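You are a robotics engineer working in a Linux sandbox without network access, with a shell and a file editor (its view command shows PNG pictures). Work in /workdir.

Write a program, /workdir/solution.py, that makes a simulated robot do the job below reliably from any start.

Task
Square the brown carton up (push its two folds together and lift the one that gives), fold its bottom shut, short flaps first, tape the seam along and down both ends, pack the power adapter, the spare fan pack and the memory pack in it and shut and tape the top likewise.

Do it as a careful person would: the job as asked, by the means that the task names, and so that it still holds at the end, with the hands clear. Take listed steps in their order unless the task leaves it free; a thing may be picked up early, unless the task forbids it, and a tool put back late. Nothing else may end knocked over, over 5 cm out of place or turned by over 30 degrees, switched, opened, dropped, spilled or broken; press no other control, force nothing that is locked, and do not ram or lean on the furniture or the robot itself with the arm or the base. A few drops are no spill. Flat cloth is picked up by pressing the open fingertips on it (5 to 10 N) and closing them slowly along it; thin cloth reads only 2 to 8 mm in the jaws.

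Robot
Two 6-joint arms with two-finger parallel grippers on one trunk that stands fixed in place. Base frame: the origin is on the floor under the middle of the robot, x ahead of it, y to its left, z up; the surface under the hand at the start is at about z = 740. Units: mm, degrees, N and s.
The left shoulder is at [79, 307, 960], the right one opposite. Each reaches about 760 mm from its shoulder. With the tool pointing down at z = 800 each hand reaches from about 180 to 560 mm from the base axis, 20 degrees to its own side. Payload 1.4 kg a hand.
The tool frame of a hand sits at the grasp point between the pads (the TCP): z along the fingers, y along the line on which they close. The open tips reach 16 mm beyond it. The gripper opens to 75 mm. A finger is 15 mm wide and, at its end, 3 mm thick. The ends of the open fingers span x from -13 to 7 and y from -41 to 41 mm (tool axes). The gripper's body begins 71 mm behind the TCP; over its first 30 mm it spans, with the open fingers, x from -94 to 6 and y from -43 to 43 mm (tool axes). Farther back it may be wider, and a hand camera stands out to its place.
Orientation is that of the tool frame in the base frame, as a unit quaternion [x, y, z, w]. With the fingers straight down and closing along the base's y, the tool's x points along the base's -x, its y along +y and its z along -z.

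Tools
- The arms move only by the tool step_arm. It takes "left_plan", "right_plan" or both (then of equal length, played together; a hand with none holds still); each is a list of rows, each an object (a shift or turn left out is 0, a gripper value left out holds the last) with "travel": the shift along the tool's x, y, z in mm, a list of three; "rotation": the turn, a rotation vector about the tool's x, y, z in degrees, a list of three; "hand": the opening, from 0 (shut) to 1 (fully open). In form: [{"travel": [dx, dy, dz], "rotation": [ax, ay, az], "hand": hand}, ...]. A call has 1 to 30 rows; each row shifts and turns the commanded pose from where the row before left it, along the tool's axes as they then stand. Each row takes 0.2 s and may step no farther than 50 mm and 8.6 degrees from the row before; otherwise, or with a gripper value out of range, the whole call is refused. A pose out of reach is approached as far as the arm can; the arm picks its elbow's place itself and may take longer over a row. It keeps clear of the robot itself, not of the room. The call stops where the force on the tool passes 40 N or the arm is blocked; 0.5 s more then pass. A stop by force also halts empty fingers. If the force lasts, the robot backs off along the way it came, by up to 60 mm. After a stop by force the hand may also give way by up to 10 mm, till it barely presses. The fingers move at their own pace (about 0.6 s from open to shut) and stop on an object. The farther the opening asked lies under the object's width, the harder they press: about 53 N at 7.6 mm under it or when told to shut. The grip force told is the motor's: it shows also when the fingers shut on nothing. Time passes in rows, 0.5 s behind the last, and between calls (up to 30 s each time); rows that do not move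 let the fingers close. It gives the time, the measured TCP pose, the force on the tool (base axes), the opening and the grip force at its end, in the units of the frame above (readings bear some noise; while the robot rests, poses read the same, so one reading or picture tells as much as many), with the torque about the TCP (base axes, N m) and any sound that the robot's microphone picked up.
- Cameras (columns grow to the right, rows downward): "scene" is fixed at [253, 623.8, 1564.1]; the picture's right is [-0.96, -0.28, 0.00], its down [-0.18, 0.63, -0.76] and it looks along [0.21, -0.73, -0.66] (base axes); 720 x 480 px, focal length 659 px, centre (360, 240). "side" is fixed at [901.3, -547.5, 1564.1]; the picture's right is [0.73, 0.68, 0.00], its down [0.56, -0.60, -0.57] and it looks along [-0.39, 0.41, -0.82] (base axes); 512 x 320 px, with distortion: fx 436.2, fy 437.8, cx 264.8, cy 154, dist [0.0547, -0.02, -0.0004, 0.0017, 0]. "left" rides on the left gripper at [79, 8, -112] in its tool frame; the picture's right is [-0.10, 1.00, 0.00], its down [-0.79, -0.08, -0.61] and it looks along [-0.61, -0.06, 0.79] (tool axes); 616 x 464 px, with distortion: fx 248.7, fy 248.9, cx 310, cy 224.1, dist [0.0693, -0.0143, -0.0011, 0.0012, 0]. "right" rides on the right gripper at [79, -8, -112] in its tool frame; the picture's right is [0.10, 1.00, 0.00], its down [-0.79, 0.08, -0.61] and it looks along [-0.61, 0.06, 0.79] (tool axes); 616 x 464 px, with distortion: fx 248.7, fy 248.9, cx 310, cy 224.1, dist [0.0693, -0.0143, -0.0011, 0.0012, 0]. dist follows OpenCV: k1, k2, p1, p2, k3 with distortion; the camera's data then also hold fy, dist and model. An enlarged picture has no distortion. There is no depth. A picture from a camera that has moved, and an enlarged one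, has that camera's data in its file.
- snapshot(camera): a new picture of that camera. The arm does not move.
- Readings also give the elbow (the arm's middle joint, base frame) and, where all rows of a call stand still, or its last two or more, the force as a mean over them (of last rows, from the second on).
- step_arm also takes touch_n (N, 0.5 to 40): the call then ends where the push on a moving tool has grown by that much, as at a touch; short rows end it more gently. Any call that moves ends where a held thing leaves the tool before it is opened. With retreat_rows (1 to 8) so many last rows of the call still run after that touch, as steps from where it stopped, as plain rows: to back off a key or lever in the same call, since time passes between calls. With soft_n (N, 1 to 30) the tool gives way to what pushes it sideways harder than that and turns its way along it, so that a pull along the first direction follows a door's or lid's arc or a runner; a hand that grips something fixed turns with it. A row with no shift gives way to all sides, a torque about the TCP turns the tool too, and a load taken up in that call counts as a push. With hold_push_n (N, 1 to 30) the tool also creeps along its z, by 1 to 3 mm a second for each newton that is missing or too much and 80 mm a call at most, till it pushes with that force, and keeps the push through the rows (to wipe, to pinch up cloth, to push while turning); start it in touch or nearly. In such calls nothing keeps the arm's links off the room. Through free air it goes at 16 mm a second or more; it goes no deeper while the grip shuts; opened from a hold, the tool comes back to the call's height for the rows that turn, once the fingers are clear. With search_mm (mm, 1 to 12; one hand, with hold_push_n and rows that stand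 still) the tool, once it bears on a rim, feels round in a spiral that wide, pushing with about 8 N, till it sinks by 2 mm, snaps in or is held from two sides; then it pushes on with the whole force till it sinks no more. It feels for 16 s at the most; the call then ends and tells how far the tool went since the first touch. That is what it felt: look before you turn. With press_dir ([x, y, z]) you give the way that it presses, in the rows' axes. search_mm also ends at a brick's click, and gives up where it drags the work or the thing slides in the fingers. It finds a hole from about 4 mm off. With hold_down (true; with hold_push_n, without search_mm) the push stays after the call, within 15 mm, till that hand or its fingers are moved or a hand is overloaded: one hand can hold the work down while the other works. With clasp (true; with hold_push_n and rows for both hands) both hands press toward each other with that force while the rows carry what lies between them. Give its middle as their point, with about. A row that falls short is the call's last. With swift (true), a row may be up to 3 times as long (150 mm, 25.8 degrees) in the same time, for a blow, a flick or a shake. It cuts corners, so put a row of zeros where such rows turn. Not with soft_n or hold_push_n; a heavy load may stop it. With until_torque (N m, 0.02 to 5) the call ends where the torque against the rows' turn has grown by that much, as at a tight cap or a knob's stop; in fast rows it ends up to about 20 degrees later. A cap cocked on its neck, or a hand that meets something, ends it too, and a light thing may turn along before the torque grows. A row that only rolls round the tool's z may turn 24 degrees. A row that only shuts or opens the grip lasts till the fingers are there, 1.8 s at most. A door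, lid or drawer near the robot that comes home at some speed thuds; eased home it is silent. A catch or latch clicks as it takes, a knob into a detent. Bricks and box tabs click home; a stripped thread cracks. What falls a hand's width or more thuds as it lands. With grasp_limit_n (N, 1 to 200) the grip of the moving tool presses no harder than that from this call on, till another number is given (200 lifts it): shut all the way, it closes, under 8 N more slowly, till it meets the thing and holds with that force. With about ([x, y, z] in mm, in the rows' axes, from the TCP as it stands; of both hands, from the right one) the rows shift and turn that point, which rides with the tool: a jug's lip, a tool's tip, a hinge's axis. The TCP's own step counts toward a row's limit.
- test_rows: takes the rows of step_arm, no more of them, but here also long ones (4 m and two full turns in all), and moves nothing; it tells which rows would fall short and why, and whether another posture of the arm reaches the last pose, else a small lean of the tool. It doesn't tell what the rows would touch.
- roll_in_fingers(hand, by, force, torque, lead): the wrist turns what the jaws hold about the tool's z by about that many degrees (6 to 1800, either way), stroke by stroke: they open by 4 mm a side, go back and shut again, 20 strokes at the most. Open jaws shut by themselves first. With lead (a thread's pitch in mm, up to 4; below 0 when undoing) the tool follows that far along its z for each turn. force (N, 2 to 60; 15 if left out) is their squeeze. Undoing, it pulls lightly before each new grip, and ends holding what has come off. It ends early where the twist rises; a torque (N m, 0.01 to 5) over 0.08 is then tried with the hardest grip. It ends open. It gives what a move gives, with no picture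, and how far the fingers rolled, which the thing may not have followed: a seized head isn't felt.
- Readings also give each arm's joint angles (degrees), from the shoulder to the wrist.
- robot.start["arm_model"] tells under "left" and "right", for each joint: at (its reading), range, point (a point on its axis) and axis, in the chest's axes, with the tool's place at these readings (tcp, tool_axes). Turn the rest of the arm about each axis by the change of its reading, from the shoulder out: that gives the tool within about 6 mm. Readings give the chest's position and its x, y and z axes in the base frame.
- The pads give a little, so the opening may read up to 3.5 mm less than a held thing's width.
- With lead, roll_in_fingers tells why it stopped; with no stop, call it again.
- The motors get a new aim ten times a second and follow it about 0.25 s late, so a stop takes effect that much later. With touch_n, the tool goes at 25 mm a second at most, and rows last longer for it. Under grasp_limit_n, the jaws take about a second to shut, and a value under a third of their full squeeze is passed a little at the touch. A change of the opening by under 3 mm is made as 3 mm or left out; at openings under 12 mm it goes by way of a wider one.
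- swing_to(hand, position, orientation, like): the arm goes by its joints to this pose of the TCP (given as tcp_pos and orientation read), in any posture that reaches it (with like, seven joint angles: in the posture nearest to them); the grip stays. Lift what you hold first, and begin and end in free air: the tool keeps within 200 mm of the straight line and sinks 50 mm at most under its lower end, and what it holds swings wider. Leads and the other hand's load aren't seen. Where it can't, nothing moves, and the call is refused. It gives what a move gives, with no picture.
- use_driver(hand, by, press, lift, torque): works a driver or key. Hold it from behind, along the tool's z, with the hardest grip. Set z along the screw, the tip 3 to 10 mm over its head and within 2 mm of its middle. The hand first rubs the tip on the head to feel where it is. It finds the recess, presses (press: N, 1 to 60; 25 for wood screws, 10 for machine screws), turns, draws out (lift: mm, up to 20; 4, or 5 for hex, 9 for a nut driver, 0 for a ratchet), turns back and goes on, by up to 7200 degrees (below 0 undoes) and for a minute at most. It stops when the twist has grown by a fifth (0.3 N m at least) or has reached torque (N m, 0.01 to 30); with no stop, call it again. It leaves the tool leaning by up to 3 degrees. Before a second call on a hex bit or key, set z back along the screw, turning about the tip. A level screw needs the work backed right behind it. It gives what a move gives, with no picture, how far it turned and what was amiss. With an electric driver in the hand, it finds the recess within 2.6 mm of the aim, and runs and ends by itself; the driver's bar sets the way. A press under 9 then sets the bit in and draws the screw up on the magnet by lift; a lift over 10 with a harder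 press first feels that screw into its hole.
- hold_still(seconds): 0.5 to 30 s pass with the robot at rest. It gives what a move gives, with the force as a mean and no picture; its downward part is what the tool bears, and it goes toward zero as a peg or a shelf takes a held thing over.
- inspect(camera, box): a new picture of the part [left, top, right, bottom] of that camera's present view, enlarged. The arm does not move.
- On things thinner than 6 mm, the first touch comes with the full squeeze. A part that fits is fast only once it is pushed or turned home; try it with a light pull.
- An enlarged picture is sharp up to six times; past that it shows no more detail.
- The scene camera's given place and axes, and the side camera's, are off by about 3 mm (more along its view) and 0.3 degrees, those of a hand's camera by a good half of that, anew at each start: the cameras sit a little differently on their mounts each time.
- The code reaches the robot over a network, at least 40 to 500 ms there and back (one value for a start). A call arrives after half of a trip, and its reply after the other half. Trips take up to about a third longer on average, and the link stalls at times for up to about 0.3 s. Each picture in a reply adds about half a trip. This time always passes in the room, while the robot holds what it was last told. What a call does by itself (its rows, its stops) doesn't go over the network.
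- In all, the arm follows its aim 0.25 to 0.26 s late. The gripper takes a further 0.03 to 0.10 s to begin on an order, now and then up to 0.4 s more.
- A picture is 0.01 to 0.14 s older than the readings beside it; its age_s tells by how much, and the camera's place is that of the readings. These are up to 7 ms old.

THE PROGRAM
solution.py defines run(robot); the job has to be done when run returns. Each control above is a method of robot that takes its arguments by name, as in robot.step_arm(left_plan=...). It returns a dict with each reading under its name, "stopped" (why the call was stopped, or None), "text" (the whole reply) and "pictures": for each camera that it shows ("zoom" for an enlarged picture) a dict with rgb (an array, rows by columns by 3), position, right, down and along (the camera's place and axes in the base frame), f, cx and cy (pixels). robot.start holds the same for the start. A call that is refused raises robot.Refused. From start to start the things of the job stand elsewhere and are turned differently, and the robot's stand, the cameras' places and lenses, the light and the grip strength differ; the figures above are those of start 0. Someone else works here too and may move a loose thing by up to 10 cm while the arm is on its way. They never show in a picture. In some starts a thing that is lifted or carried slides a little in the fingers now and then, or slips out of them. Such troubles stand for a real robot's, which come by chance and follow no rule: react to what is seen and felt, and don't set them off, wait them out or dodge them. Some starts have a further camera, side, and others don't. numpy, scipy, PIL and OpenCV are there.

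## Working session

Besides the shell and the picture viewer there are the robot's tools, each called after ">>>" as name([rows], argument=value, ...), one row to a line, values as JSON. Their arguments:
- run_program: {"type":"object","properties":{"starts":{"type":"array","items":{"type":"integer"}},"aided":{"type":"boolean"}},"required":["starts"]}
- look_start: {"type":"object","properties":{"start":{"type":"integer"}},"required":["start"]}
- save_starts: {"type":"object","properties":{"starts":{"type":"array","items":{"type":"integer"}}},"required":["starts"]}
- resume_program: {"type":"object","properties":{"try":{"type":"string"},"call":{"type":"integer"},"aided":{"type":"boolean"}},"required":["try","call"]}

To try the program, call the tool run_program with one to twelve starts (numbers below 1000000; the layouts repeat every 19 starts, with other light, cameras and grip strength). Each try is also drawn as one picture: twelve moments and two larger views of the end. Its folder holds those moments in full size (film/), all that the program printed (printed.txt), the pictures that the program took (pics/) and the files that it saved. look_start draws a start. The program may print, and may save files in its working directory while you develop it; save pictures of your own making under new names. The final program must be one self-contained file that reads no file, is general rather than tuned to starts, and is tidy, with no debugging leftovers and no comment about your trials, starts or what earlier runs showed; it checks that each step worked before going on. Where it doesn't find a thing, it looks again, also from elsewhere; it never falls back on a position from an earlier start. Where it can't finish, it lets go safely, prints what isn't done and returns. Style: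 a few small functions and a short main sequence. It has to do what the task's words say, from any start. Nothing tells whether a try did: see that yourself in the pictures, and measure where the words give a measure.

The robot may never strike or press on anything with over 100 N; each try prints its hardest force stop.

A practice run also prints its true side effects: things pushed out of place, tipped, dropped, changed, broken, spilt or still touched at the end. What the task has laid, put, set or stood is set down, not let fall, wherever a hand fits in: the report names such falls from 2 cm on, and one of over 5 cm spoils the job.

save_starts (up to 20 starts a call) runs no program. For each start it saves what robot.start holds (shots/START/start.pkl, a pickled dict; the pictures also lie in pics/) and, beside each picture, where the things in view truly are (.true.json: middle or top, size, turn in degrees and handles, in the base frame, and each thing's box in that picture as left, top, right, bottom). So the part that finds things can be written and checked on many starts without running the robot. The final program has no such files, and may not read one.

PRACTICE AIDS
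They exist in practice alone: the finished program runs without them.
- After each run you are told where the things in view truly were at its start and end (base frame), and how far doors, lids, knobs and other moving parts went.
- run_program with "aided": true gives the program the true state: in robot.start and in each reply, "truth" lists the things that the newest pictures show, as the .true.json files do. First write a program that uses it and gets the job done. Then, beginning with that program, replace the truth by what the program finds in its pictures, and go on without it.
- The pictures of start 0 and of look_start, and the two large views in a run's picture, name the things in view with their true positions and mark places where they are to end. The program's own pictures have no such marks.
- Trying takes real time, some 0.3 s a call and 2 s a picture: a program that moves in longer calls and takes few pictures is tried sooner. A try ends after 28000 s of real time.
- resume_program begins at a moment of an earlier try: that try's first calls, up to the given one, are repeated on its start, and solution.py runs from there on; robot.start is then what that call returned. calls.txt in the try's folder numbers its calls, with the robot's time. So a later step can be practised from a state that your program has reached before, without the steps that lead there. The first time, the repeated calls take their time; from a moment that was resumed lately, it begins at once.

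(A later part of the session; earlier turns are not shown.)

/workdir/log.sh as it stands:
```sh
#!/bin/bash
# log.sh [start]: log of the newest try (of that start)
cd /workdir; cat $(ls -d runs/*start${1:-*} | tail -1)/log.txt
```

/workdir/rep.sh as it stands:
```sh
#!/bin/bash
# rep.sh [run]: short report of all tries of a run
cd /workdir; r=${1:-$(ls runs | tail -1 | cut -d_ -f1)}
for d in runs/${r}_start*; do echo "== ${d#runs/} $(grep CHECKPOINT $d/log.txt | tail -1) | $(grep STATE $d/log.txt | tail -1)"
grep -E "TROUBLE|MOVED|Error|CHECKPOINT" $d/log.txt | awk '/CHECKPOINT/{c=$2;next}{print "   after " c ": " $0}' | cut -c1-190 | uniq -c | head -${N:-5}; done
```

>>> run_program(starts=[47,57,58,61,62,69], aided=true)

```text
start 47: the program ran to its end; ended at 797 s after 360 calls; force stops 0; side effects: none; picture: runs/089_start47/film.png
truly, at the start (base frame, mm): brown carton middle [526.0, -183.0, 750.0], turned -90.0 degrees; power adapter middle [690.0, -16.0, 763.0], turned -9.0 degrees; brown carton inside top [486.0, -183.0, 826.0], turned -90.0 degrees; spare fan pack middle [429.0, -16.0, 761.0], turned -115.0 degrees; memory pack middle [677.0, 125.0, 758.0], turned -95.0 degrees; brown carton front bottom flap middle [442.0, -183.0, 750.0], turned to 0.0 degrees (shut 90.0, open 0.0); brown carton left bottom flap middle [446.0, -148.0, 756.0], turned to 0.0 degrees (shut 90.0, open 0.0); brown carton back bottom flap middle [443.0, -333.0, 759.0], turned to 0.0 degrees (shut 90.0, open 0.0); brown carton right bottom flap middle [447.0, -368.0, 752.0], turned to -0.0 degrees (shut 90.0, open 0.0); brown carton left wall middle [526.0, -148.0, 756.0], turned to 2.0 degrees (shut 90.0, open 0.0); brown carton back wall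 middle [526.0, -333.0, 759.0], turned to 178.0 degrees (shut 90.0, open 0.0); grey work board middle [556.0, -258.0, 744.0], turned -90.0 degrees; brown carton right wall middle [526.0, -368.0, 752.0], turned to 2.0 degrees (shut 90.0, open 0.0); brown carton front top flap middle [610.0, -183.0, 750.0], turned to 0.0 degrees (shut 90.0, open 0.0); brown carton left top flap middle [606.0, -148.0, 756.0], turned to 0.0 degrees (shut 90.0, open 0.0); brown carton back top flap middle [610.0, -333.0, 759.0], turned to 0.0 degrees (shut 90.0, open 0.0)
truly, at the end (base frame, mm): brown carton middle [540.0, -25.0, 795.0], turned -47.0 degrees; power adapter middle [701.0, -13.0, 763.0], turned -27.0 degrees; brown carton inside top [484.0, -78.0, 756.0], turned -47.0 degrees; spare fan pack middle [483.0, 127.0, 761.0], turned -116.0 degrees; memory pack middle [678.0, 125.0, 758.0], turned -95.0 degrees; brown carton back top flap middle [433.0, -135.0, 879.0], turned to 0.8 degrees (shut 90.0, open 0.0); brown carton back wall middle [433.0, -135.0, 795.0], turned to 92.4 degrees (shut 90.0, open 0.0); red tape gun middle [522.0, -568.0, 777.0], turned 30.0 degrees; brown carton right top flap middle [563.0, -161.0, 875.0], turned to -0.0 degrees (shut 90.0, open 0.0); grey work board middle [556.0, -258.0, 744.0], turned -90.0 degrees; brown carton right wall middle [563.0, -162.0, 795.0], turned to 87.6 degrees (shut 90.0, open 0.0); brown carton back bottom flap middle [460.0, -109.0, 750.0], turned to 90.2 degrees (shut 90.0, open 0.0); brown carton left top flap middle [409.0, 1.0, 875.0], turned to 0.0 degrees (shut 90.0, open 0.0)
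truly, parts that move: brown carton front bottom flap turns from 90 (shut) to 0 (open) degrees: 0 at the start, -0.1 to 90.3 on the way, 90.2 at the end; brown carton left bottom flap turns from 90 (shut) to 0 (open) degrees: 0 at the start, 0 to 172 on the way, 89.9 at the end; brown carton back bottom flap turns from 90 (shut) to 0 (open) degrees: 0 at the start, -12 to 90.3 on the way, 90.2 at the end; brown carton right bottom flap turns from 90 (shut) to 0 (open) degrees: -0 at the start, -0 to 105.1 on the way, 89.9 at the end; brown carton left wall turns from 90 (shut) to 0 (open) degrees: 2 at the start, 2 to 135 on the way, 87.6 at the end; brown carton back wall turns from 90 (shut) to 0 (open) degrees: 178 at the start, 45 to 178 on the way, 92.4 at the end; brown carton right wall turns from 90 (shut) to 0 (open) degrees: 2 at the start, 2 to 135 on the way, 87.6 at the end; brown carton front top flap turns from 90 (shut) to 0 (open) degrees: 0 at the start, -11.3 to 4.5 on the way, -1.2 at the end
Trouble: a move was stopped: out of reach.
Trouble: the power adapter lies where it cannot be gripped.
Trouble: the power adapter lies where it cannot be gripped.
Trouble: the power adapter lies where it cannot be gripped.
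Trouble: the power adapter lies where it cannot be gripped.
Trouble: the power adapter lies where it cannot be gripped.

start 57: the program ran to its end; ended at 1098 s after 510 calls; force stops 0; side effects: none; picture: runs/089_start57/film.png
truly, at the start (base frame, mm): brown carton middle [474.0, -205.0, 750.0], turned -90.0 degrees; power adapter middle [619.0, -30.0, 763.0], turned -39.0 degrees; brown carton inside top [434.0, -205.0, 826.0], turned -90.0 degrees; spare fan pack middle [492.0, 3.0, 761.0], turned -49.0 degrees; memory pack middle [507.0, 146.0, 758.0], turned -27.0 degrees; brown carton front bottom flap middle [390.0, -205.0, 750.0], turned to 0.0 degrees (shut 90.0, open 0.0); brown carton left bottom flap middle [394.0, -170.0, 756.0], turned to 0.0 degrees (shut 90.0, open 0.0); brown carton back bottom flap middle [391.0, -355.0, 759.0], turned to 0.0 degrees (shut 90.0, open 0.0); brown carton left wall middle [474.0, -170.0, 756.0], turned to 2.0 degrees (shut 90.0, open 0.0); brown carton right bottom flap middle [395.0, -390.0, 752.0], turned to -0.0 degrees (shut 90.0, open 0.0); brown carton back wall middle [474.0, -355.0, 759.0], turned to 178.0 degrees (shut 90.0, open 0.0); grey work board middle [504.0, -280.0, 744.0], turned -90.0 degrees; brown carton right wall middle [475.0, -390.0, 752.0], turned to 2.0 degrees (shut 90.0, open 0.0); brown carton left top flap middle [554.0, -170.0, 756.0], turned to 0.0 degrees (shut 90.0, open 0.0); brown carton front top flap middle [558.0, -205.0, 750.0], turned to 0.0 degrees (shut 90.0, open 0.0); brown carton back top flap middle [558.0, -355.0, 759.0], turned to 0.0 degrees (shut 90.0, open 0.0)
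truly, at the end (base frame, mm): brown carton middle [501.0, -56.0, 795.0], turned -46.0 degrees; power adapter middle [449.0, -174.0, 770.0], turned -135.0 degrees; brown carton inside top [445.0, -109.0, 756.0], turned -46.0 degrees; spare fan pack middle [509.0, -123.0, 768.0], turned -134.0 degrees; memory pack middle [503.0, -124.0, 791.0], turned -133.0 degrees; brown carton back wall middle [389.0, -162.0, 795.0], turned to 90.3 degrees (shut 90.0, open 0.0); brown carton back top flap middle [417.0, -136.0, 841.0], turned to 90.2 degrees (shut 90.0, open 0.0); grey work board middle [505.0, -281.0, 744.0], turned -90.0 degrees; brown carton right top flap middle [496.0, -163.0, 837.0], turned to 90.0 degrees (shut 90.0, open 0.0); red tape gun middle [499.0, -595.0, 777.0], turned 5.0 degrees; brown carton right wall middle [522.0, -190.0, 795.0], turned to 89.7 degrees (shut 90.0, open 0.0); brown carton back bottom flap middle [417.0, -136.0, 750.0], turned to 90.0 degrees (shut 90.0, open 0.0); brown carton left top flap middle [394.0, -56.0, 834.0], turned to 94.4 degrees (shut 90.0, open 0.0); brown carton front top flap middle [473.0, -82.0, 841.0], turned to 90.3 degrees (shut 90.0, open 0.0); brown carton left wall middle [368.0, -28.0, 795.0], turned to 89.7 degrees (shut 90.0, open 0.0); brown carton left bottom flap middle [394.0, -56.0, 754.0], turned to 89.8 degrees (shut 90.0, open 0.0)
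truly, parts that move: brown carton front bottom flap turns from 90 (shut) to 0 (open) degrees: 0 at the start, -4.1 to 90.5 on the way, 90 at the end; brown carton left bottom flap turns from 90 (shut) to 0 (open) degrees: 0 at the start, 0 to 172 on the way, 89.8 at the end; brown carton back bottom flap turns from 90 (shut) to 0 (open) degrees: 0 at the start, -11.3 to 90.3 on the way, 90 at the end; brown carton left wall turns from 90 (shut) to 0 (open) degrees: 2 at the start, 2 to 135 on the way, 89.7 at the end; brown carton right bottom flap turns from 90 (shut) to 0 (open) degrees: -0 at the start, -0 to 99.6 on the way, 89.7 at the end; brown carton back wall turns from 90 (shut) to 0 (open) degrees: 178 at the start, 45 to 178 on the way, 90.3 at the end; brown carton right wall turns from 90 (shut) to 0 (open) degrees: 2 at the start, 2 to 135 on the way, 89.7 at the end; brown carton left top flap turns from 90 (shut) to 0 (open) degrees: 0 at the start, 0 to 172 on the way, 94.4 at the end
Trouble: the power adapter slipped out of the left hand.
Trouble: the power adapter lies where it cannot be gripped.

start 58: the program ran to its end; ended at 1490 s after 615 calls; force stops 1, the hardest at 40 N; side effects: none; picture: runs/089_start58/film.png
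truly, at the start (base frame, mm): brown carton middle [430.0, -105.0, 750.0], turned -90.0 degrees; power adapter middle [510.0, 75.0, 763.0], turned 26.0 degrees; brown carton inside top [390.0, -105.0, 826.0], turned -90.0 degrees; spare fan pack middle [349.0, 150.0, 761.0], turned 178.0 degrees; memory pack middle [450.0, 245.0, 758.0], turned 96.0 degrees; brown carton back bottom flap middle [346.0, -255.0, 759.0], turned to 0.0 degrees (shut 90.0, open 0.0); brown carton front bottom flap middle [346.0, -105.0, 750.0], turned to 0.0 degrees (shut 90.0, open 0.0); brown carton back wall middle [430.0, -255.0, 759.0], turned to 178.0 degrees (shut 90.0, open 0.0); brown carton left bottom flap middle [350.0, -70.0, 756.0], turned to 0.0 degrees (shut 90.0, open 0.0); brown carton right bottom flap middle [350.0, -290.0, 752.0], turned to -0.0 degrees (shut 90.0, open 0.0); grey work board middle [460.0, -180.0, 744.0], turned -90.0 degrees; brown carton left wall middle [430.0, -70.0, 756.0], turned to 2.0 degrees (shut 90.0, open 0.0); brown carton right wall middle [430.0, -290.0, 752.0], turned to 2.0 degrees (shut 90.0, open 0.0); brown carton back top flap middle [514.0, -255.0, 759.0], turned to 0.0 degrees (shut 90.0, open 0.0); brown carton front top flap middle [514.0, -105.0, 750.0], turned to 0.0 degrees (shut 90.0, open 0.0); brown carton left top flap middle [510.0, -70.0, 756.0], turned to 0.0 degrees (shut 90.0, open 0.0)
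truly, at the end (base frame, mm): brown carton middle [485.0, -72.0, 795.0], turned -52.0 degrees; power adapter middle [421.0, -186.0, 770.0], turned 40.0 degrees; brown carton inside top [424.0, -120.0, 756.0], turned -52.0 degrees; spare fan pack middle [491.0, -149.0, 768.0], turned -142.0 degrees; memory pack middle [478.0, -152.0, 791.0], turned 39.0 degrees; red tape gun middle [457.0, -494.0, 777.0], turned 5.0 degrees; brown carton back wall middle [365.0, -169.0, 795.0], turned to 91.3 degrees (shut 90.0, open 0.0); brown carton back top flap middle [395.0, -146.0, 841.0], turned to 90.3 degrees (shut 90.0, open 0.0); brown carton right top flap middle [470.0, -180.0, 837.0], turned to 90.0 degrees (shut 90.0, open 0.0); brown carton right wall middle [494.0, -209.0, 795.0], turned to 88.7 degrees (shut 90.0, open 0.0); brown carton back bottom flap middle [395.0, -146.0, 750.0], turned to 90.0 degrees (shut 90.0, open 0.0); grey work board middle [461.0, -181.0, 744.0], turned -90.0 degrees; brown carton front top flap middle [455.0, -96.0, 841.0], turned to 90.3 degrees (shut 90.0, open 0.0); brown carton left top flap middle [380.0, -62.0, 836.0], turned to 91.9 degrees (shut 90.0, open 0.0); brown carton front bottom flap middle [455.0, -96.0, 750.0], turned to 90.0 degrees (shut 90.0, open 0.0); brown carton left wall middle [356.0, -33.0, 795.0], turned to 88.7 degrees (shut 90.0, open 0.0)
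truly, parts that move: brown carton back bottom flap turns from 90 (shut) to 0 (open) degrees: 0 at the start, -12.5 to 90.3 on the way, 90 at the end; brown carton front bottom flap turns from 90 (shut) to 0 (open) degrees: 0 at the start, -4.3 to 90.4 on the way, 90 at the end; brown carton back wall turns from 90 (shut) to 0 (open) degrees: 178 at the start, 45 to 178 on the way, 91.3 at the end; brown carton left bottom flap turns from 90 (shut) to 0 (open) degrees: 0 at the start, 0 to 167.2 on the way, 89.7 at the end; brown carton right bottom flap turns from 90 (shut) to 0 (open) degrees: -0 at the start, -0 to 97.6 on the way, 89.7 at the end; brown carton left wall turns from 90 (shut) to 0 (open) degrees: 2 at the start, 2 to 135 on the way, 88.7 at the end; brown carton right wall turns from 90 (shut) to 0 (open) degrees: 2 at the start, 2 to 135 on the way, 88.7 at the end; brown carton back top flap turns from 90 (shut) to 0 (open) degrees: 0 at the start, 0 to 90.5 on the way, 90.3 at the end
Trouble: the tape gun slipped out of the right hand.
Trouble: a move was stopped: stopped in row 1 (right hand): the force on the tool passed its limit at 40 N (the readings are from after the stop); the commanded pose is now the measured one.

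start 61: the program ran to its end; ended at 1115 s after 480 calls; force stops 0; side effects: none; picture: runs/089_start61/film.png
truly, at the start (base frame, mm): brown carton middle [430.0, -105.0, 750.0], turned -90.0 degrees; power adapter middle [544.0, 69.0, 763.0], turned -1.0 degrees; brown carton inside top [390.0, -105.0, 826.0], turned -90.0 degrees; spare fan pack middle [401.0, 140.0, 761.0], turned 161.0 degrees; memory pack middle [487.0, 242.0, 758.0], turned -82.0 degrees; brown carton back bottom flap middle [346.0, -255.0, 759.0], turned to 0.0 degrees (shut 90.0, open 0.0); brown carton front bottom flap middle [346.0, -105.0, 750.0], turned to 0.0 degrees (shut 90.0, open 0.0); brown carton back wall middle [430.0, -255.0, 759.0], turned to 178.0 degrees (shut 90.0, open 0.0); brown carton left bottom flap middle [350.0, -70.0, 756.0], turned to 0.0 degrees (shut 90.0, open 0.0); grey work board middle [460.0, -180.0, 744.0], turned -90.0 degrees; brown carton left wall middle [430.0, -70.0, 756.0], turned to 2.0 degrees (shut 90.0, open 0.0); brown carton back top flap middle [514.0, -255.0, 759.0], turned to 0.0 degrees (shut 90.0, open 0.0); brown carton front top flap middle [514.0, -105.0, 750.0], turned to 0.0 degrees (shut 90.0, open 0.0); brown carton left top flap middle [510.0, -70.0, 756.0], turned to 0.0 degrees (shut 90.0, open 0.0); red tape gun middle [456.0, -488.0, 777.0], turned 6.0 degrees
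truly, at the end (base frame, mm): brown carton middle [480.0, -67.0, 795.0], turned -47.0 degrees; brown carton inside top [423.0, -118.0, 756.0], turned -47.0 degrees; memory pack middle [479.0, -146.0, 791.0], turned -138.0 degrees; red tape gun middle [452.0, -492.0, 777.0], turned 5.0 degrees; brown carton back wall middle [368.0, -172.0, 795.0], turned to 90.8 degrees (shut 90.0, open 0.0); brown carton back top flap middle [396.0, -146.0, 841.0], turned to 90.2 degrees (shut 90.0, open 0.0); brown carton right top flap middle [473.0, -174.0, 837.0], turned to 89.9 degrees (shut 90.0, open 0.0); brown carton right wall middle [499.0, -202.0, 795.0], turned to 89.2 degrees (shut 90.0, open 0.0); brown carton back bottom flap middle [396.0, -146.0, 750.0], turned to 90.0 degrees (shut 90.0, open 0.0); grey work board middle [461.0, -181.0, 744.0], turned -90.0 degrees; brown carton front top flap middle [452.0, -92.0, 841.0], turned to 90.3 degrees (shut 90.0, open 0.0); brown carton left top flap middle [374.0, -64.0, 833.0], turned to 96.0 degrees (shut 90.0, open 0.0); brown carton left wall middle [348.0, -37.0, 795.0], turned to 89.2 degrees (shut 90.0, open 0.0); brown carton left bottom flap middle [374.0, -65.0, 756.0], turned to 92.8 degrees (shut 90.0, open 0.0); brown carton front bottom flap middle [452.0, -92.0, 750.0], turned to 90.0 degrees (shut 90.0, open 0.0)
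truly, parts that move: brown carton back bottom flap turns from 90 (shut) to 0 (open) degrees: 0 at the start, -17 to 90.3 on the way, 90 at the end; brown carton front bottom flap turns from 90 (shut) to 0 (open) degrees: 0 at the start, -3.3 to 90.6 on the way, 90 at the end; brown carton back wall turns from 90 (shut) to 0 (open) degrees: 178 at the start, 45 to 178 on the way, 90.8 at the end; brown carton left bottom flap turns from 90 (shut) to 0 (open) degrees: 0 at the start, 0 to 172 on the way, 92.8 at the end; brown carton left wall turns from 90 (shut) to 0 (open) degrees: 2 at the start, 2 to 135 on the way, 89.2 at the end; brown carton back top flap turns from 90 (shut) to 0 (open) degrees: 0 at the start, 0 to 90.6 on the way, 90.2 at the end; brown carton front top flap turns from 90 (shut) to 0 (open) degrees: 0 at the start, -10.6 to 90.3 on the way, 90.3 at the end; brown carton left top flap turns from 90 (shut) to 0 (open) degrees: 0 at the start, 0 to 172 on the way, 96 at the end

start 62: the program ran to its end; ended at 1319 s after 608 calls; force stops 0; side effects: none; picture: runs/089_start62/film.png
truly, at the start (base frame, mm): brown carton middle [468.0, -107.0, 750.0], turned -90.0 degrees; power adapter middle [589.0, 81.0, 763.0], turned -87.0 degrees; brown carton inside top [429.0, -107.0, 826.0], turned -90.0 degrees; spare fan pack middle [471.0, 53.0, 761.0], turned -75.0 degrees; memory pack middle [544.0, 207.0, 758.0], turned 148.0 degrees; brown carton front bottom flap middle [384.0, -107.0, 750.0], turned to 0.0 degrees (shut 90.0, open 0.0); brown carton back bottom flap middle [385.0, -257.0, 759.0], turned to 0.0 degrees (shut 90.0, open 0.0); brown carton left bottom flap middle [388.0, -72.0, 756.0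], turned to 0.0 degrees (shut 90.0, open 0.0); brown carton right bottom flap middle [389.0, -292.0, 752.0], turned to -0.0 degrees (shut 90.0, open 0.0); brown carton back wall middle [469.0, -257.0, 759.0], turned to 178.0 degrees (shut 90.0, open 0.0); brown carton left wall middle [468.0, -72.0, 756.0], turned to 2.0 degrees (shut 90.0, open 0.0); grey work board middle [499.0, -182.0, 744.0], turned -90.0 degrees; brown carton right wall middle [469.0, -292.0, 752.0], turned to 2.0 degrees (shut 90.0, open 0.0); brown carton left top flap middle [548.0, -71.0, 756.0], turned to 0.0 degrees (shut 90.0, open 0.0); brown carton front top flap middle [552.0, -107.0, 750.0], turned to 0.0 degrees (shut 90.0, open 0.0); brown carton back top flap middle [553.0, -256.0, 759.0], turned to 0.0 degrees (shut 90.0, open 0.0)
truly, at the end (base frame, mm): brown carton middle [487.0, -68.0, 795.0], turned -47.0 degrees; power adapter middle [434.0, -188.0, 770.0], turned -136.0 degrees; brown carton inside top [432.0, -121.0, 756.0], turned -47.0 degrees; spare fan pack middle [496.0, -141.0, 768.0], turned -136.0 degrees; memory pack middle [487.0, -147.0, 791.0], turned 44.0 degrees; brown carton back wall middle [377.0, -175.0, 795.0], turned to 90.5 degrees (shut 90.0, open 0.0); brown carton back top flap middle [404.0, -148.0, 841.0], turned to 90.3 degrees (shut 90.0, open 0.0); red tape gun middle [496.0, -494.0, 777.0], turned 6.0 degrees; brown carton right top flap middle [482.0, -175.0, 837.0], turned to 89.9 degrees (shut 90.0, open 0.0); brown carton right wall middle [509.0, -203.0, 795.0], turned to 89.5 degrees (shut 90.0, open 0.0); brown carton back bottom flap middle [404.0, -148.0, 750.0], turned to 90.0 degrees (shut 90.0, open 0.0); brown carton left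 top flap middle [381.0, -68.0, 836.0], turned to 91.2 degrees (shut 90.0, open 0.0); brown carton front top flap middle [460.0, -95.0, 841.0], turned to 90.3 degrees (shut 90.0, open 0.0); grey work board middle [499.0, -182.0, 744.0], turned -90.0 degrees; brown carton left wall middle [355.0, -40.0, 795.0], turned to 89.5 degrees (shut 90.0, open 0.0); brown carton left bottom flap middle [381.0, -68.0, 753.0], turned to 89.7 degrees (shut 90.0, open 0.0)
truly, parts that move: brown carton front bottom flap turns from 90 (shut) to 0 (open) degrees: 0 at the start, -3.2 to 90.4 on the way, 90 at the end; brown carton back bottom flap turns from 90 (shut) to 0 (open) degrees: 0 at the start, -11.5 to 90.3 on the way, 90 at the end; brown carton left bottom flap turns from 90 (shut) to 0 (open) degrees: 0 at the start, 0 to 171.1 on the way, 89.7 at the end; brown carton right bottom flap turns from 90 (shut) to 0 (open) degrees: -0 at the start, -0 to 98.6 on the way, 89.7 at the end; brown carton back wall turns from 90 (shut) to 0 (open) degrees: 178 at the start, 45 to 178 on the way, 90.5 at the end; brown carton left wall turns from 90 (shut) to 0 (open) degrees: 2 at the start, 2 to 135 on the way, 89.5 at the end; brown carton right wall turns from 90 (shut) to 0 (open) degrees: 2 at the start, 2 to 135 on the way, 89.5 at the end; brown carton left top flap turns from 90 (shut) to 0 (open) degrees: 0 at the start, 0 to 171 on the way, 91.2 at the end
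Trouble: the tape gun slipped out of the right hand.
Trouble: the fan pack slipped out of the left hand.
Trouble: the tape gun slipped out of the right hand.

start 69: the program ran to its end; ended at 1339 s after 618 calls; force stops 0; side effects: none; picture: runs/089_start69/film.png
truly, at the start (base frame, mm): brown carton middle [420.0, -173.0, 750.0], turned -90.0 degrees; power adapter middle [542.0, 14.0, 763.0], turned -87.0 degrees; brown carton inside top [380.0, -173.0, 826.0], turned -90.0 degrees; spare fan pack middle [433.0, 142.0, 761.0], turned 56.0 degrees; memory pack middle [590.0, 101.0, 758.0], turned -62.0 degrees; brown carton back bottom flap middle [335.0, -323.0, 759.0], turned to 0.0 degrees (shut 90.0, open 0.0); brown carton front bottom flap middle [336.0, -173.0, 750.0], turned to 0.0 degrees (shut 90.0, open 0.0); brown carton left bottom flap middle [340.0, -138.0, 756.0], turned to 0.0 degrees (shut 90.0, open 0.0); brown carton right bottom flap middle [339.0, -358.0, 752.0], turned to -0.0 degrees (shut 90.0, open 0.0); brown carton back wall middle [419.0, -323.0, 759.0], turned to 178.0 degrees (shut 90.0, open 0.0); brown carton left wall middle [420.0, -138.0, 756.0], turned to 2.0 degrees (shut 90.0, open 0.0); grey work board middle [449.0, -248.0, 744.0], turned -90.0 degrees; brown carton right wall middle [419.0, -358.0, 752.0], turned to 2.0 degrees (shut 90.0, open 0.0); brown carton back top flap middle [503.0, -323.0, 759.0], turned to 0.0 degrees (shut 90.0, open 0.0); brown carton front top flap middle [503.0, -173.0, 750.0], turned to 0.0 degrees (shut 90.0, open 0.0); brown carton left top flap middle [500.0, -138.0, 756.0], turned to 0.0 degrees (shut 90.0, open 0.0)
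truly, at the end (base frame, mm): brown carton middle [484.0, -68.0, 795.0], turned -48.0 degrees; power adapter middle [431.0, -182.0, 770.0], turned -138.0 degrees; brown carton inside top [427.0, -119.0, 756.0], turned -48.0 degrees; memory pack middle [484.0, -150.0, 791.0], turned -139.0 degrees; brown carton back wall middle [374.0, -175.0, 795.0], turned to 92.1 degrees (shut 90.0, open 0.0); brown carton back top flap middle [402.0, -149.0, 841.0], turned to 90.3 degrees (shut 90.0, open 0.0); red tape gun middle [438.0, -556.0, 777.0], turned 6.0 degrees; brown carton right top flap middle [478.0, -177.0, 837.0], turned to 90.0 degrees (shut 90.0, open 0.0); grey work board middle [450.0, -249.0, 744.0], turned -90.0 degrees; brown carton right wall middle [504.0, -204.0, 795.0], turned to 87.9 degrees (shut 90.0, open 0.0); brown carton back bottom flap middle [402.0, -149.0, 750.0], turned to 90.0 degrees (shut 90.0, open 0.0); brown carton right bottom flap middle [478.0, -177.0, 753.0], turned to 89.7 degrees (shut 90.0, open 0.0); brown carton front top flap middle [456.0, -93.0, 841.0], turned to 90.3 degrees (shut 90.0, open 0.0); brown carton left top flap middle [380.0, -66.0, 834.0], turned to 95.0 degrees (shut 90.0, open 0.0); brown carton left wall middle [354.0, -39.0, 795.0], turned to 87.9 degrees (shut 90.0, open 0.0); brown carton left bottom flap middle [380.0, -66.0, 755.0], turned to 91.3 degrees (shut 90.0, open 0.0)
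truly, parts that move: brown carton back bottom flap turns from 90 (shut) to 0 (open) degrees: 0 at the start, -13.3 to 90.3 on the way, 90 at the end; brown carton front bottom flap turns from 90 (shut) to 0 (open) degrees: 0 at the start, -2.3 to 90.4 on the way, 90 at the end; brown carton left bottom flap turns from 90 (shut) to 0 (open) degrees: 0 at the start, 0 to 172 on the way, 91.3 at the end; brown carton right bottom flap turns from 90 (shut) to 0 (open) degrees: -0 at the start, -0 to 100.2 on the way, 89.7 at the end; brown carton back wall turns from 90 (shut) to 0 (open) degrees: 178 at the start, 45 to 178 on the way, 92.1 at the end; brown carton left wall turns from 90 (shut) to 0 (open) degrees: 2 at the start, 2 to 135 on the way, 87.9 at the end; brown carton right wall turns from 90 (shut) to 0 (open) degrees: 2 at the start, 2 to 135 on the way, 87.9 at the end; brown carton back top flap turns from 90 (shut) to 0 (open) degrees: 0 at the start, 0 to 90.5 on the way, 90.3 at the end
Trouble: the fan pack slipped out of the left hand.
Trouble: the fan pack is not found.
Trouble: the fan pack is not found.
Trouble: the tape gun slipped out of the right hand.
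```

```bash
cd /workdir && N=9 ./rep.sh 089; ./log.sh 47 | awk '/CHECKPOINT surveyed/{f=1} f' | head -50 | cut -c1-220
```

```text
== 089_start47 CHECKPOINT turned 277 t 650.6 | STATE err 1,1,0,0 T -2,0,0,1,-1 E -3,1,1,1,-1
      1    after surveyed: TROUBLE a move was stopped: out of reach < go park make_room doing
      5    after turned: TROUBLE the power adapter lies where it cannot be gripped < best_hold approach take stow pack_in
      1    after turned:     if not attempt(cell, step, *a): raise RuntimeError('gave up')
      1    after turned: RuntimeError: gave up
== 089_start57 CHECKPOINT end 510 t 1098.2 | STATE err -1,-1,0,0 T 0,?,90,90,? E -1,90,90,86,90
      1    after surveyed: TROUBLE the power adapter slipped out of the left hand < lose_hold go park make_room doing
      1    after surveyed: TROUBLE the power adapter lies where it cannot be gripped < best_hold approach take park make_room
== 089_start58 CHECKPOINT end 615 t 1489.6 | STATE err -2,-1,0,0 T -1,92,90,90,90 E -2,90,90,86,90
      1    after shut2: TROUBLE the tape gun slipped out of the right hand < lose_hold go approach hold_long_flaps tape
      1    after shut2: TROUBLE a move was stopped: stopped in row 1 (right hand): the force on the tool passed its limit at 40 N (the reading < stay let_go put put_back tape
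== 089_start61 CHECKPOINT end 480 t 1114.9 | STATE err 0,-2,0,0 T -1,96,90,90,90 E -1,90,90,86,88
== 089_start62 CHECKPOINT end 608 t 1319.3 | STATE err -1,-3,0,0 T 0,91,90,90,90 E -1,90,90,86,90
      1    after surveyed: MOVED power adapter 597,126,763 -> 606,63,763 in go call 64 66
      1    after shut: TROUBLE the tape gun slipped out of the right hand < lose_hold go put_back tape doing
      1    after pack1: TROUBLE the fan pack slipped out of the left hand < lose_hold stow pack_in
      1    after shut2: TROUBLE the tape gun slipped out of the right hand < lose_hold put shift_gun take_gun
== 089_start69 CHECKPOINT end 618 t 1339.1 | STATE err 2,-6,0,0 T -2,?,?,90,90 E -2,90,90,85,87
      1    after pack1: TROUBLE the fan pack slipped out of the left hand < lose_hold go approach stow pack_in
      2    after pack1: TROUBLE the fan pack is not found < find approach take stow pack_in doing
      1    after pack1: MOVED spare fan pack 485,-145,795 -> 491,-140,768 in stay call 398 399
      1    after shut2: TROUBLE the tape gun slipped out of the right hand < lose_hold take_gun tape
CHECKPOINT surveyed 32 t 71.4
see29 scene fan pack NO
see30 left fan pack 0.99/103 d0.8 err 0,0,0 -0.3
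[36] l 240,-44,91 F2,0,2 w75 | 526,-258,753 y90 t0 88,0,0,0,0
[37] l 242,-6,91 F3,0,3 w75 | 526,-258,753 y90 t0 88,0,0,0,0
[38] l 243,-2,93 F0,1,1 w55 | 526,-258,753 y90 t0 88,0,0,0,0
[39] l 242,-12,94 F1,0,0 w55 | 526,-258,753 y90 t0 88,0,0,0,0
[40] l 242,-45,95 F1,0,0 w55 | 526,-258,753 y90 t0 88,0,0,0,0
[42] l 385,-23,38 F-1,0,0 w55 | 526,-258,753 y90 t0 88,0,0,0,0
[43] l 386,-6,38 F-1,0,1 w55 | 526,-258,753 y90 t0 88,0,0,0,0
[44] l 386,-2,39 F-1,0,0 w55 | 526,-258,753 y90 t0 88,0,0,0,0
[45] l 386,-1,39 F0,1,0 w75 | 526,-258,753 y90 t0 88,0,0,0,0
[46] l 387,-57,41 F1,1,2 w75 | 526,-258,753 y90 t0 88,0,0,0,0
see31 left fan pack 1.00/89 d1.0 err 0,2,0 0.2
see32 scene power adapter NO
see33 right power adapter 0.83/92 d1.6 err 5,7,-1 -0.4
[53] r 233,-49,-163 F0,0,0 w71 | 526,-258,753 y90 t0 88,0,?,0,?
[54] r 234,-16,-165 F0,0,0 w71 | 526,-258,753 y90 t0 88,0,?,0,?
[55] r 235,-18,-167 F-1,-2,0 w55 | 526,-258,753 y90 t0 88,0,?,0,?
[56] r 234,-23,-166 F-3,0,5 w52 | 526,-258,753 y90 t0 88,0,?,0,?
[57] r 231,-42,-157 F-1,2,4 w49 | 526,-258,753 y90 t0 88,0,?,0,?
      [58] right hand out of reach, approached as far as the arm can: row 7 (row 7: the arm would meet the other arm; short by 12.0 mm and 3.0 degrees)
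TROUBLE a move was stopped: out of reach < go park make_room doing
PRINT Trouble: a move was stopped: out of reach.
[59] l 341,-221,78 F0,1,0 w75 | 526,-258,753 y90 t0 88,0,?,0,0
[60] r 269,-109,-54 F2,2,-3 w48 | 526,-258,753 y90 t0 88,0,?,0,0
[62] r 236,-33,-165 F0,1,3 w48 | 526,-258,753 y90 t0 88,0,?,0,?
[63] r 236,-27,-167 F-1,-3,3 w47 | 526,-258,753 y90 t0 88,0,?,0,?
[64] r 237,-27,-166 F-2,-3,4 w47 | 526,-258,753 y90 t0 88,0,?,0,?
[65] r 236,-28,-167 F1,0,-1 w75 | 526,-258,753 y90 t0 88,0,?,0,?
[66] r 235,-60,-162 F-1,1,2 w75 | 526,-258,753 y90 t0 88,0,?,0,?
see34 left carton 0.99/161 d1.9 err 1,0,2,0 T 88,0,0,0,0 E 88,1,0,0,0
see35 left power adapter 0.81/78 d2.3 err 3,3,0 2.6
see36 left power adapter 0.94/91 d2.0 err 5,2,-1 0.5
see37 left power adapter 0.93/90 d1.9 err 5,2,-1 -0.0
STATE err 1,0,2,0 T 88,0,0,0,0 E 88,1,0,0,0
CHECKPOINT room 79 t 163.5
see38 scene carton 1.00/56 d2.3 err 0,1,2,0 T 88,0,0,0,0 E 88,1,0,0,0
see39 left carton 0.99/123 d2.6 err 0,0,2,0 T 88,0,0,0,0 E 88,1,0,1,0
see40 right carton 0.98/110 d2.3 err 0,1,2,0 T 88,0,0,0,0 E 88,1,1,1,0
[85] l 211,5,9 F4,-5,5 r -204,1,2 F-2,0,-1 | 526,-258,753 y90 t0 88,0,0,0,0
[87] l 164,56,8 F6,-6,0 r -165,-46,5 F-6,-4,2 | 526,-231,804 y90 t0 45,0,0,0,0
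[88] l 110,80,8 F3,-5,0 r -113,-73,4 F0,-11,-2 | 527,-175,828 y90 t1 -4,0,0,0,0
[89] l 262,-32,12 F0,1,1 | 527,-175,827 y90 t0 -3,0,0,0,0
[90] r -88,-32,8 F-4,-2,5 | 530,-97,804 y88 t0 -45,0,0,0,0
[91] r -88,-32,8 F0,-2,-1 | 530,-97,804 y88 t0 -45,0,0,0,0
[92] r -177,-58,1 F0,0,-1 | 528,-151,827 y88 t0 1,0,0,0,0
[93] r -195,-126,3 F-1,2,4 | 528,-151,827 y88 t0 1,0,0,0,0
see41 left carton 0.82/127 d2.6 err -1,0,0,0 T 1,0,0,0,0 E 1,0,0,0,0
see42 scene carton 1.00/79 d3.3 err 1,1,1,0 T 1,0,0,0,0 E 1,0,0,0,0
```

```bash
cd /workdir && ./log.sh 69 | awk '/CHECKPOINT pack1/{f=1} /CHECKPOINT pack2/{f=0} f' | grep -v PRINT | cut -c1-130 | head -70; ./log.sh 57 | awk '/slipped/{f=1} /CHECKPOINT room/{f=0} f' | grep -v PRINT | cut -c1-130 | head -24
```

```text
CHECKPOINT pack1 277 t 601.8
see95 left fan pack 1.00/86 d1.2 err 2,0,1 -0.1
see96 scene fan pack NO
see97 left fan pack 0.99/131 d0.7 err 4,-4,1 -0.8
[283] l 160,-191,1 F-1,0,2 w75 | 424,-115,795 y134 t0 -2,0,0,1,-1
[284] l 159,-191,-37 F0,0,1 w75 | 424,-115,795 y134 t0 -2,0,0,1,-1
[285] l 159,-190,-37 F1,0,1 w55 | 424,-115,795 y134 t0 -2,0,0,1,-1
[286] l 158,-191,-24 F0,0,-2 w55 | 424,-115,795 y134 t0 -2,0,0,1,-1
[287] l 160,-191,15 F-1,1,-3 w55 | 424,-115,795 y134 t0 -2,0,0,1,-1
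      [288] stopped in row 6 (left hand): the held thing left the tool; the commanded pose is now the measured one
TROUBLE the fan pack slipped out of the left hand < lose_hold go approach stow pack_in
[289] l 86,-195,155 F2,1,-1 | 424,-115,795 y134 t0 -2,0,0,1,-1
[290] r -114,292,258 F1,0,-2 | 424,-115,795 y134 t0 -2,0,0,1,-1
see98 left carton 0.83/106 d3.9 err -1,-5,0,-1 T -2,0,0,1,-1 E -2,0,1,2,-1
see99 left fan pack 0.87/58 d1.7 err 2,2,-11 1.2
see100 scene fan pack NO
see101 left fan pack NO
see102 left fan pack NO
see103 left fan pack NO
see104 scene fan pack NO
see105 left fan pack NO
see106 left fan pack NO
see107 scene fan pack NO
see108 left fan pack NO
see109 left fan pack 0.94/34 d4.1 err 12,1,-11 5.0
see110 scene fan pack 0.97/30 d3.7 err 9,-5,-11 0.5
see111 left fan pack NO
see112 left fan pack NO
see113 scene fan pack 0.97/30 d3.6 err 9,-5,-11 0.3
TROUBLE the fan pack is not found < find approach take stow pack_in doing
[320] l -45,172,182 F-2,1,0 w75 | 424,-115,795 y134 t0 -2,0,0,1,-1
[321] r -114,295,261 F1,1,-2 | 424,-115,795 y134 t0 -2,0,0,1,-1
see114 left carton 0.91/100 d4.4 err -1,-5,0,-1 T -2,0,0,1,-1 E -2,0,1,3,-1
see115 left carton 0.99/122 d2.1 err 1,-5,0,0 T -2,0,0,1,-1 E -3,1,1,2,-1
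see116 left fan pack NO
see117 left fan pack 0.70/47 d1.4 err 1,0,-11 0.1
see118 scene fan pack NO
see119 left fan pack NO
see120 left fan pack NO
see121 left fan pack NO
see122 scene fan pack NO
see123 left fan pack NO
see124 left fan pack NO
see125 scene fan pack NO
see126 left fan pack NO
see127 left fan pack 0.89/32 d4.3 err 12,0,-11 4.6
see128 scene fan pack 0.90/26 d4.2 err 10,-2,-11 4.2
see129 left fan pack NO
see130 left fan pack NO
see131 scene fan pack 0.97/30 d3.7 err 9,-4,-11 0.6
TROUBLE the fan pack is not found < find approach take stow pack_in doing
[357] l -46,172,181 F-2,2,-1 w75 | 424,-115,795 y134 t0 -2,0,0,1,-1
[358] r -112,295,264 F-2,-1,1 | 424,-115,795 y134 t0 -2,0,0,1,-1
see132 left carton 0.92/120 d1.8 err 1,-4,0,0 T -2,0,0,1,-1 E -3,1,1,2,-1
see133 left fan pack 0.70/50 d1.4 err 1,0,-11 -0.4
see134 scene fan pack NO
see135 left fan pack NO
see136 left fan pack NO
see137 left fan pack NO
see138 scene fan pack NO
see139 left fan pack NO
see140 left fan pack NO
see141 scene fan pack NO
see142 left fan pack 0.85/40 d3.0 err -1,-3,-11 -4.2
[383] l 86,-213,-1 F1,0,1 w75 | 424,-115,795 y134 t0 -2,0,0,1,-1
[384] l 87,-212,-38 F0,0,1 w75 | 424,-115,795 y134 t0 -2,0,?,1,-1
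[385] l 88,-213,-40 F0,0,1 w55 | 424,-115,795 y134 t0 -2,0,?,1,-1
[386] l 86,-214,-27 F0,1,-1 w55 | 424,-115,795 y134 t0 -2,0,?,1,-1
[387] l 88,-214,11 F2,1,-1 w55 | 424,-115,795 y134 t0 -2,0,0,1,-1
see143 scene carton NO
TROUBLE the power adapter slipped out of the left hand < lose_hold go park make_room doing
[57] l 296,-178,-93 F1,1,1 | 474,-280,753 y90 t0 88,0,0,0,0
[58] r -121,-302,183 F-1,3,0 w75 | 474,-280,753 y90 t0 88,0,0,0,0
see47 left carton NO
see48 left carton 1.00/179 d3.1 err 1,0,2,0 T 88,0,0,0,0 E 88,1,0,0,0
see49 scene carton 0.93/138 d1.8 err 0,0,2,0 T 88,0,0,0,0 E 88,1,0,1,0
see50 left carton 1.00/241 d1.0 err 0,0,2,0 T 88,0,0,0,0 E 88,1,0,1,0
see51 scene power adapter NO
see52 left power adapter NO
see53 left power adapter NO
see54 left power adapter 0.84/81 d1.2 err 1,0,0 0.2
TROUBLE the power adapter lies where it cannot be gripped < best_hold approach take park make_room
[76] l 242,-209,-23 F4,1,4 w71 | 474,-280,753 y90 t0 88,0,0,0,0
[77] r -119,-304,185 F-1,0,0 w75 | 474,-280,753 y90 t0 88,0,0,0,0
see55 left carton 0.99/170 d1.5 err 0,0,2,0 T 88,0,0,0,0 E 88,1,0,1,0
see56 scene memory pack NO
see57 left memory pack 0.98/115 d0.8 err 1,1,0 0.3
[85] l 434,-43,-39 F-1,-1,-2 w68 | 474,-280,753 y90 t0 88,0,0,0,0
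[86] l 437,-5,-39 F1,-1,2 w68 | 474,-280,753 y90 t0 88,0,0,0,0
[87] l 437,-3,-37 F0,-1,1 w43 | 474,-280,753 y90 t0 88,0,0,0,0
[88] l 437,-13,-38 F0,0,0 w43 | 474,-280,753 y90 t0 88,0,0,0,0
[89] l 435,-46,-39 F2,0,3 w43 | 474,-280,753 y90 t0 88,0,0,0,0
[91] l 410,-26,-94 F0,0,0 w43 | 474,-280,753 y90 t0 88,0,0,0,0
[92] l 410,-8,-95 F0,0,1 w43 | 474,-280,753 y90 t0 88,0,0,0,0
```

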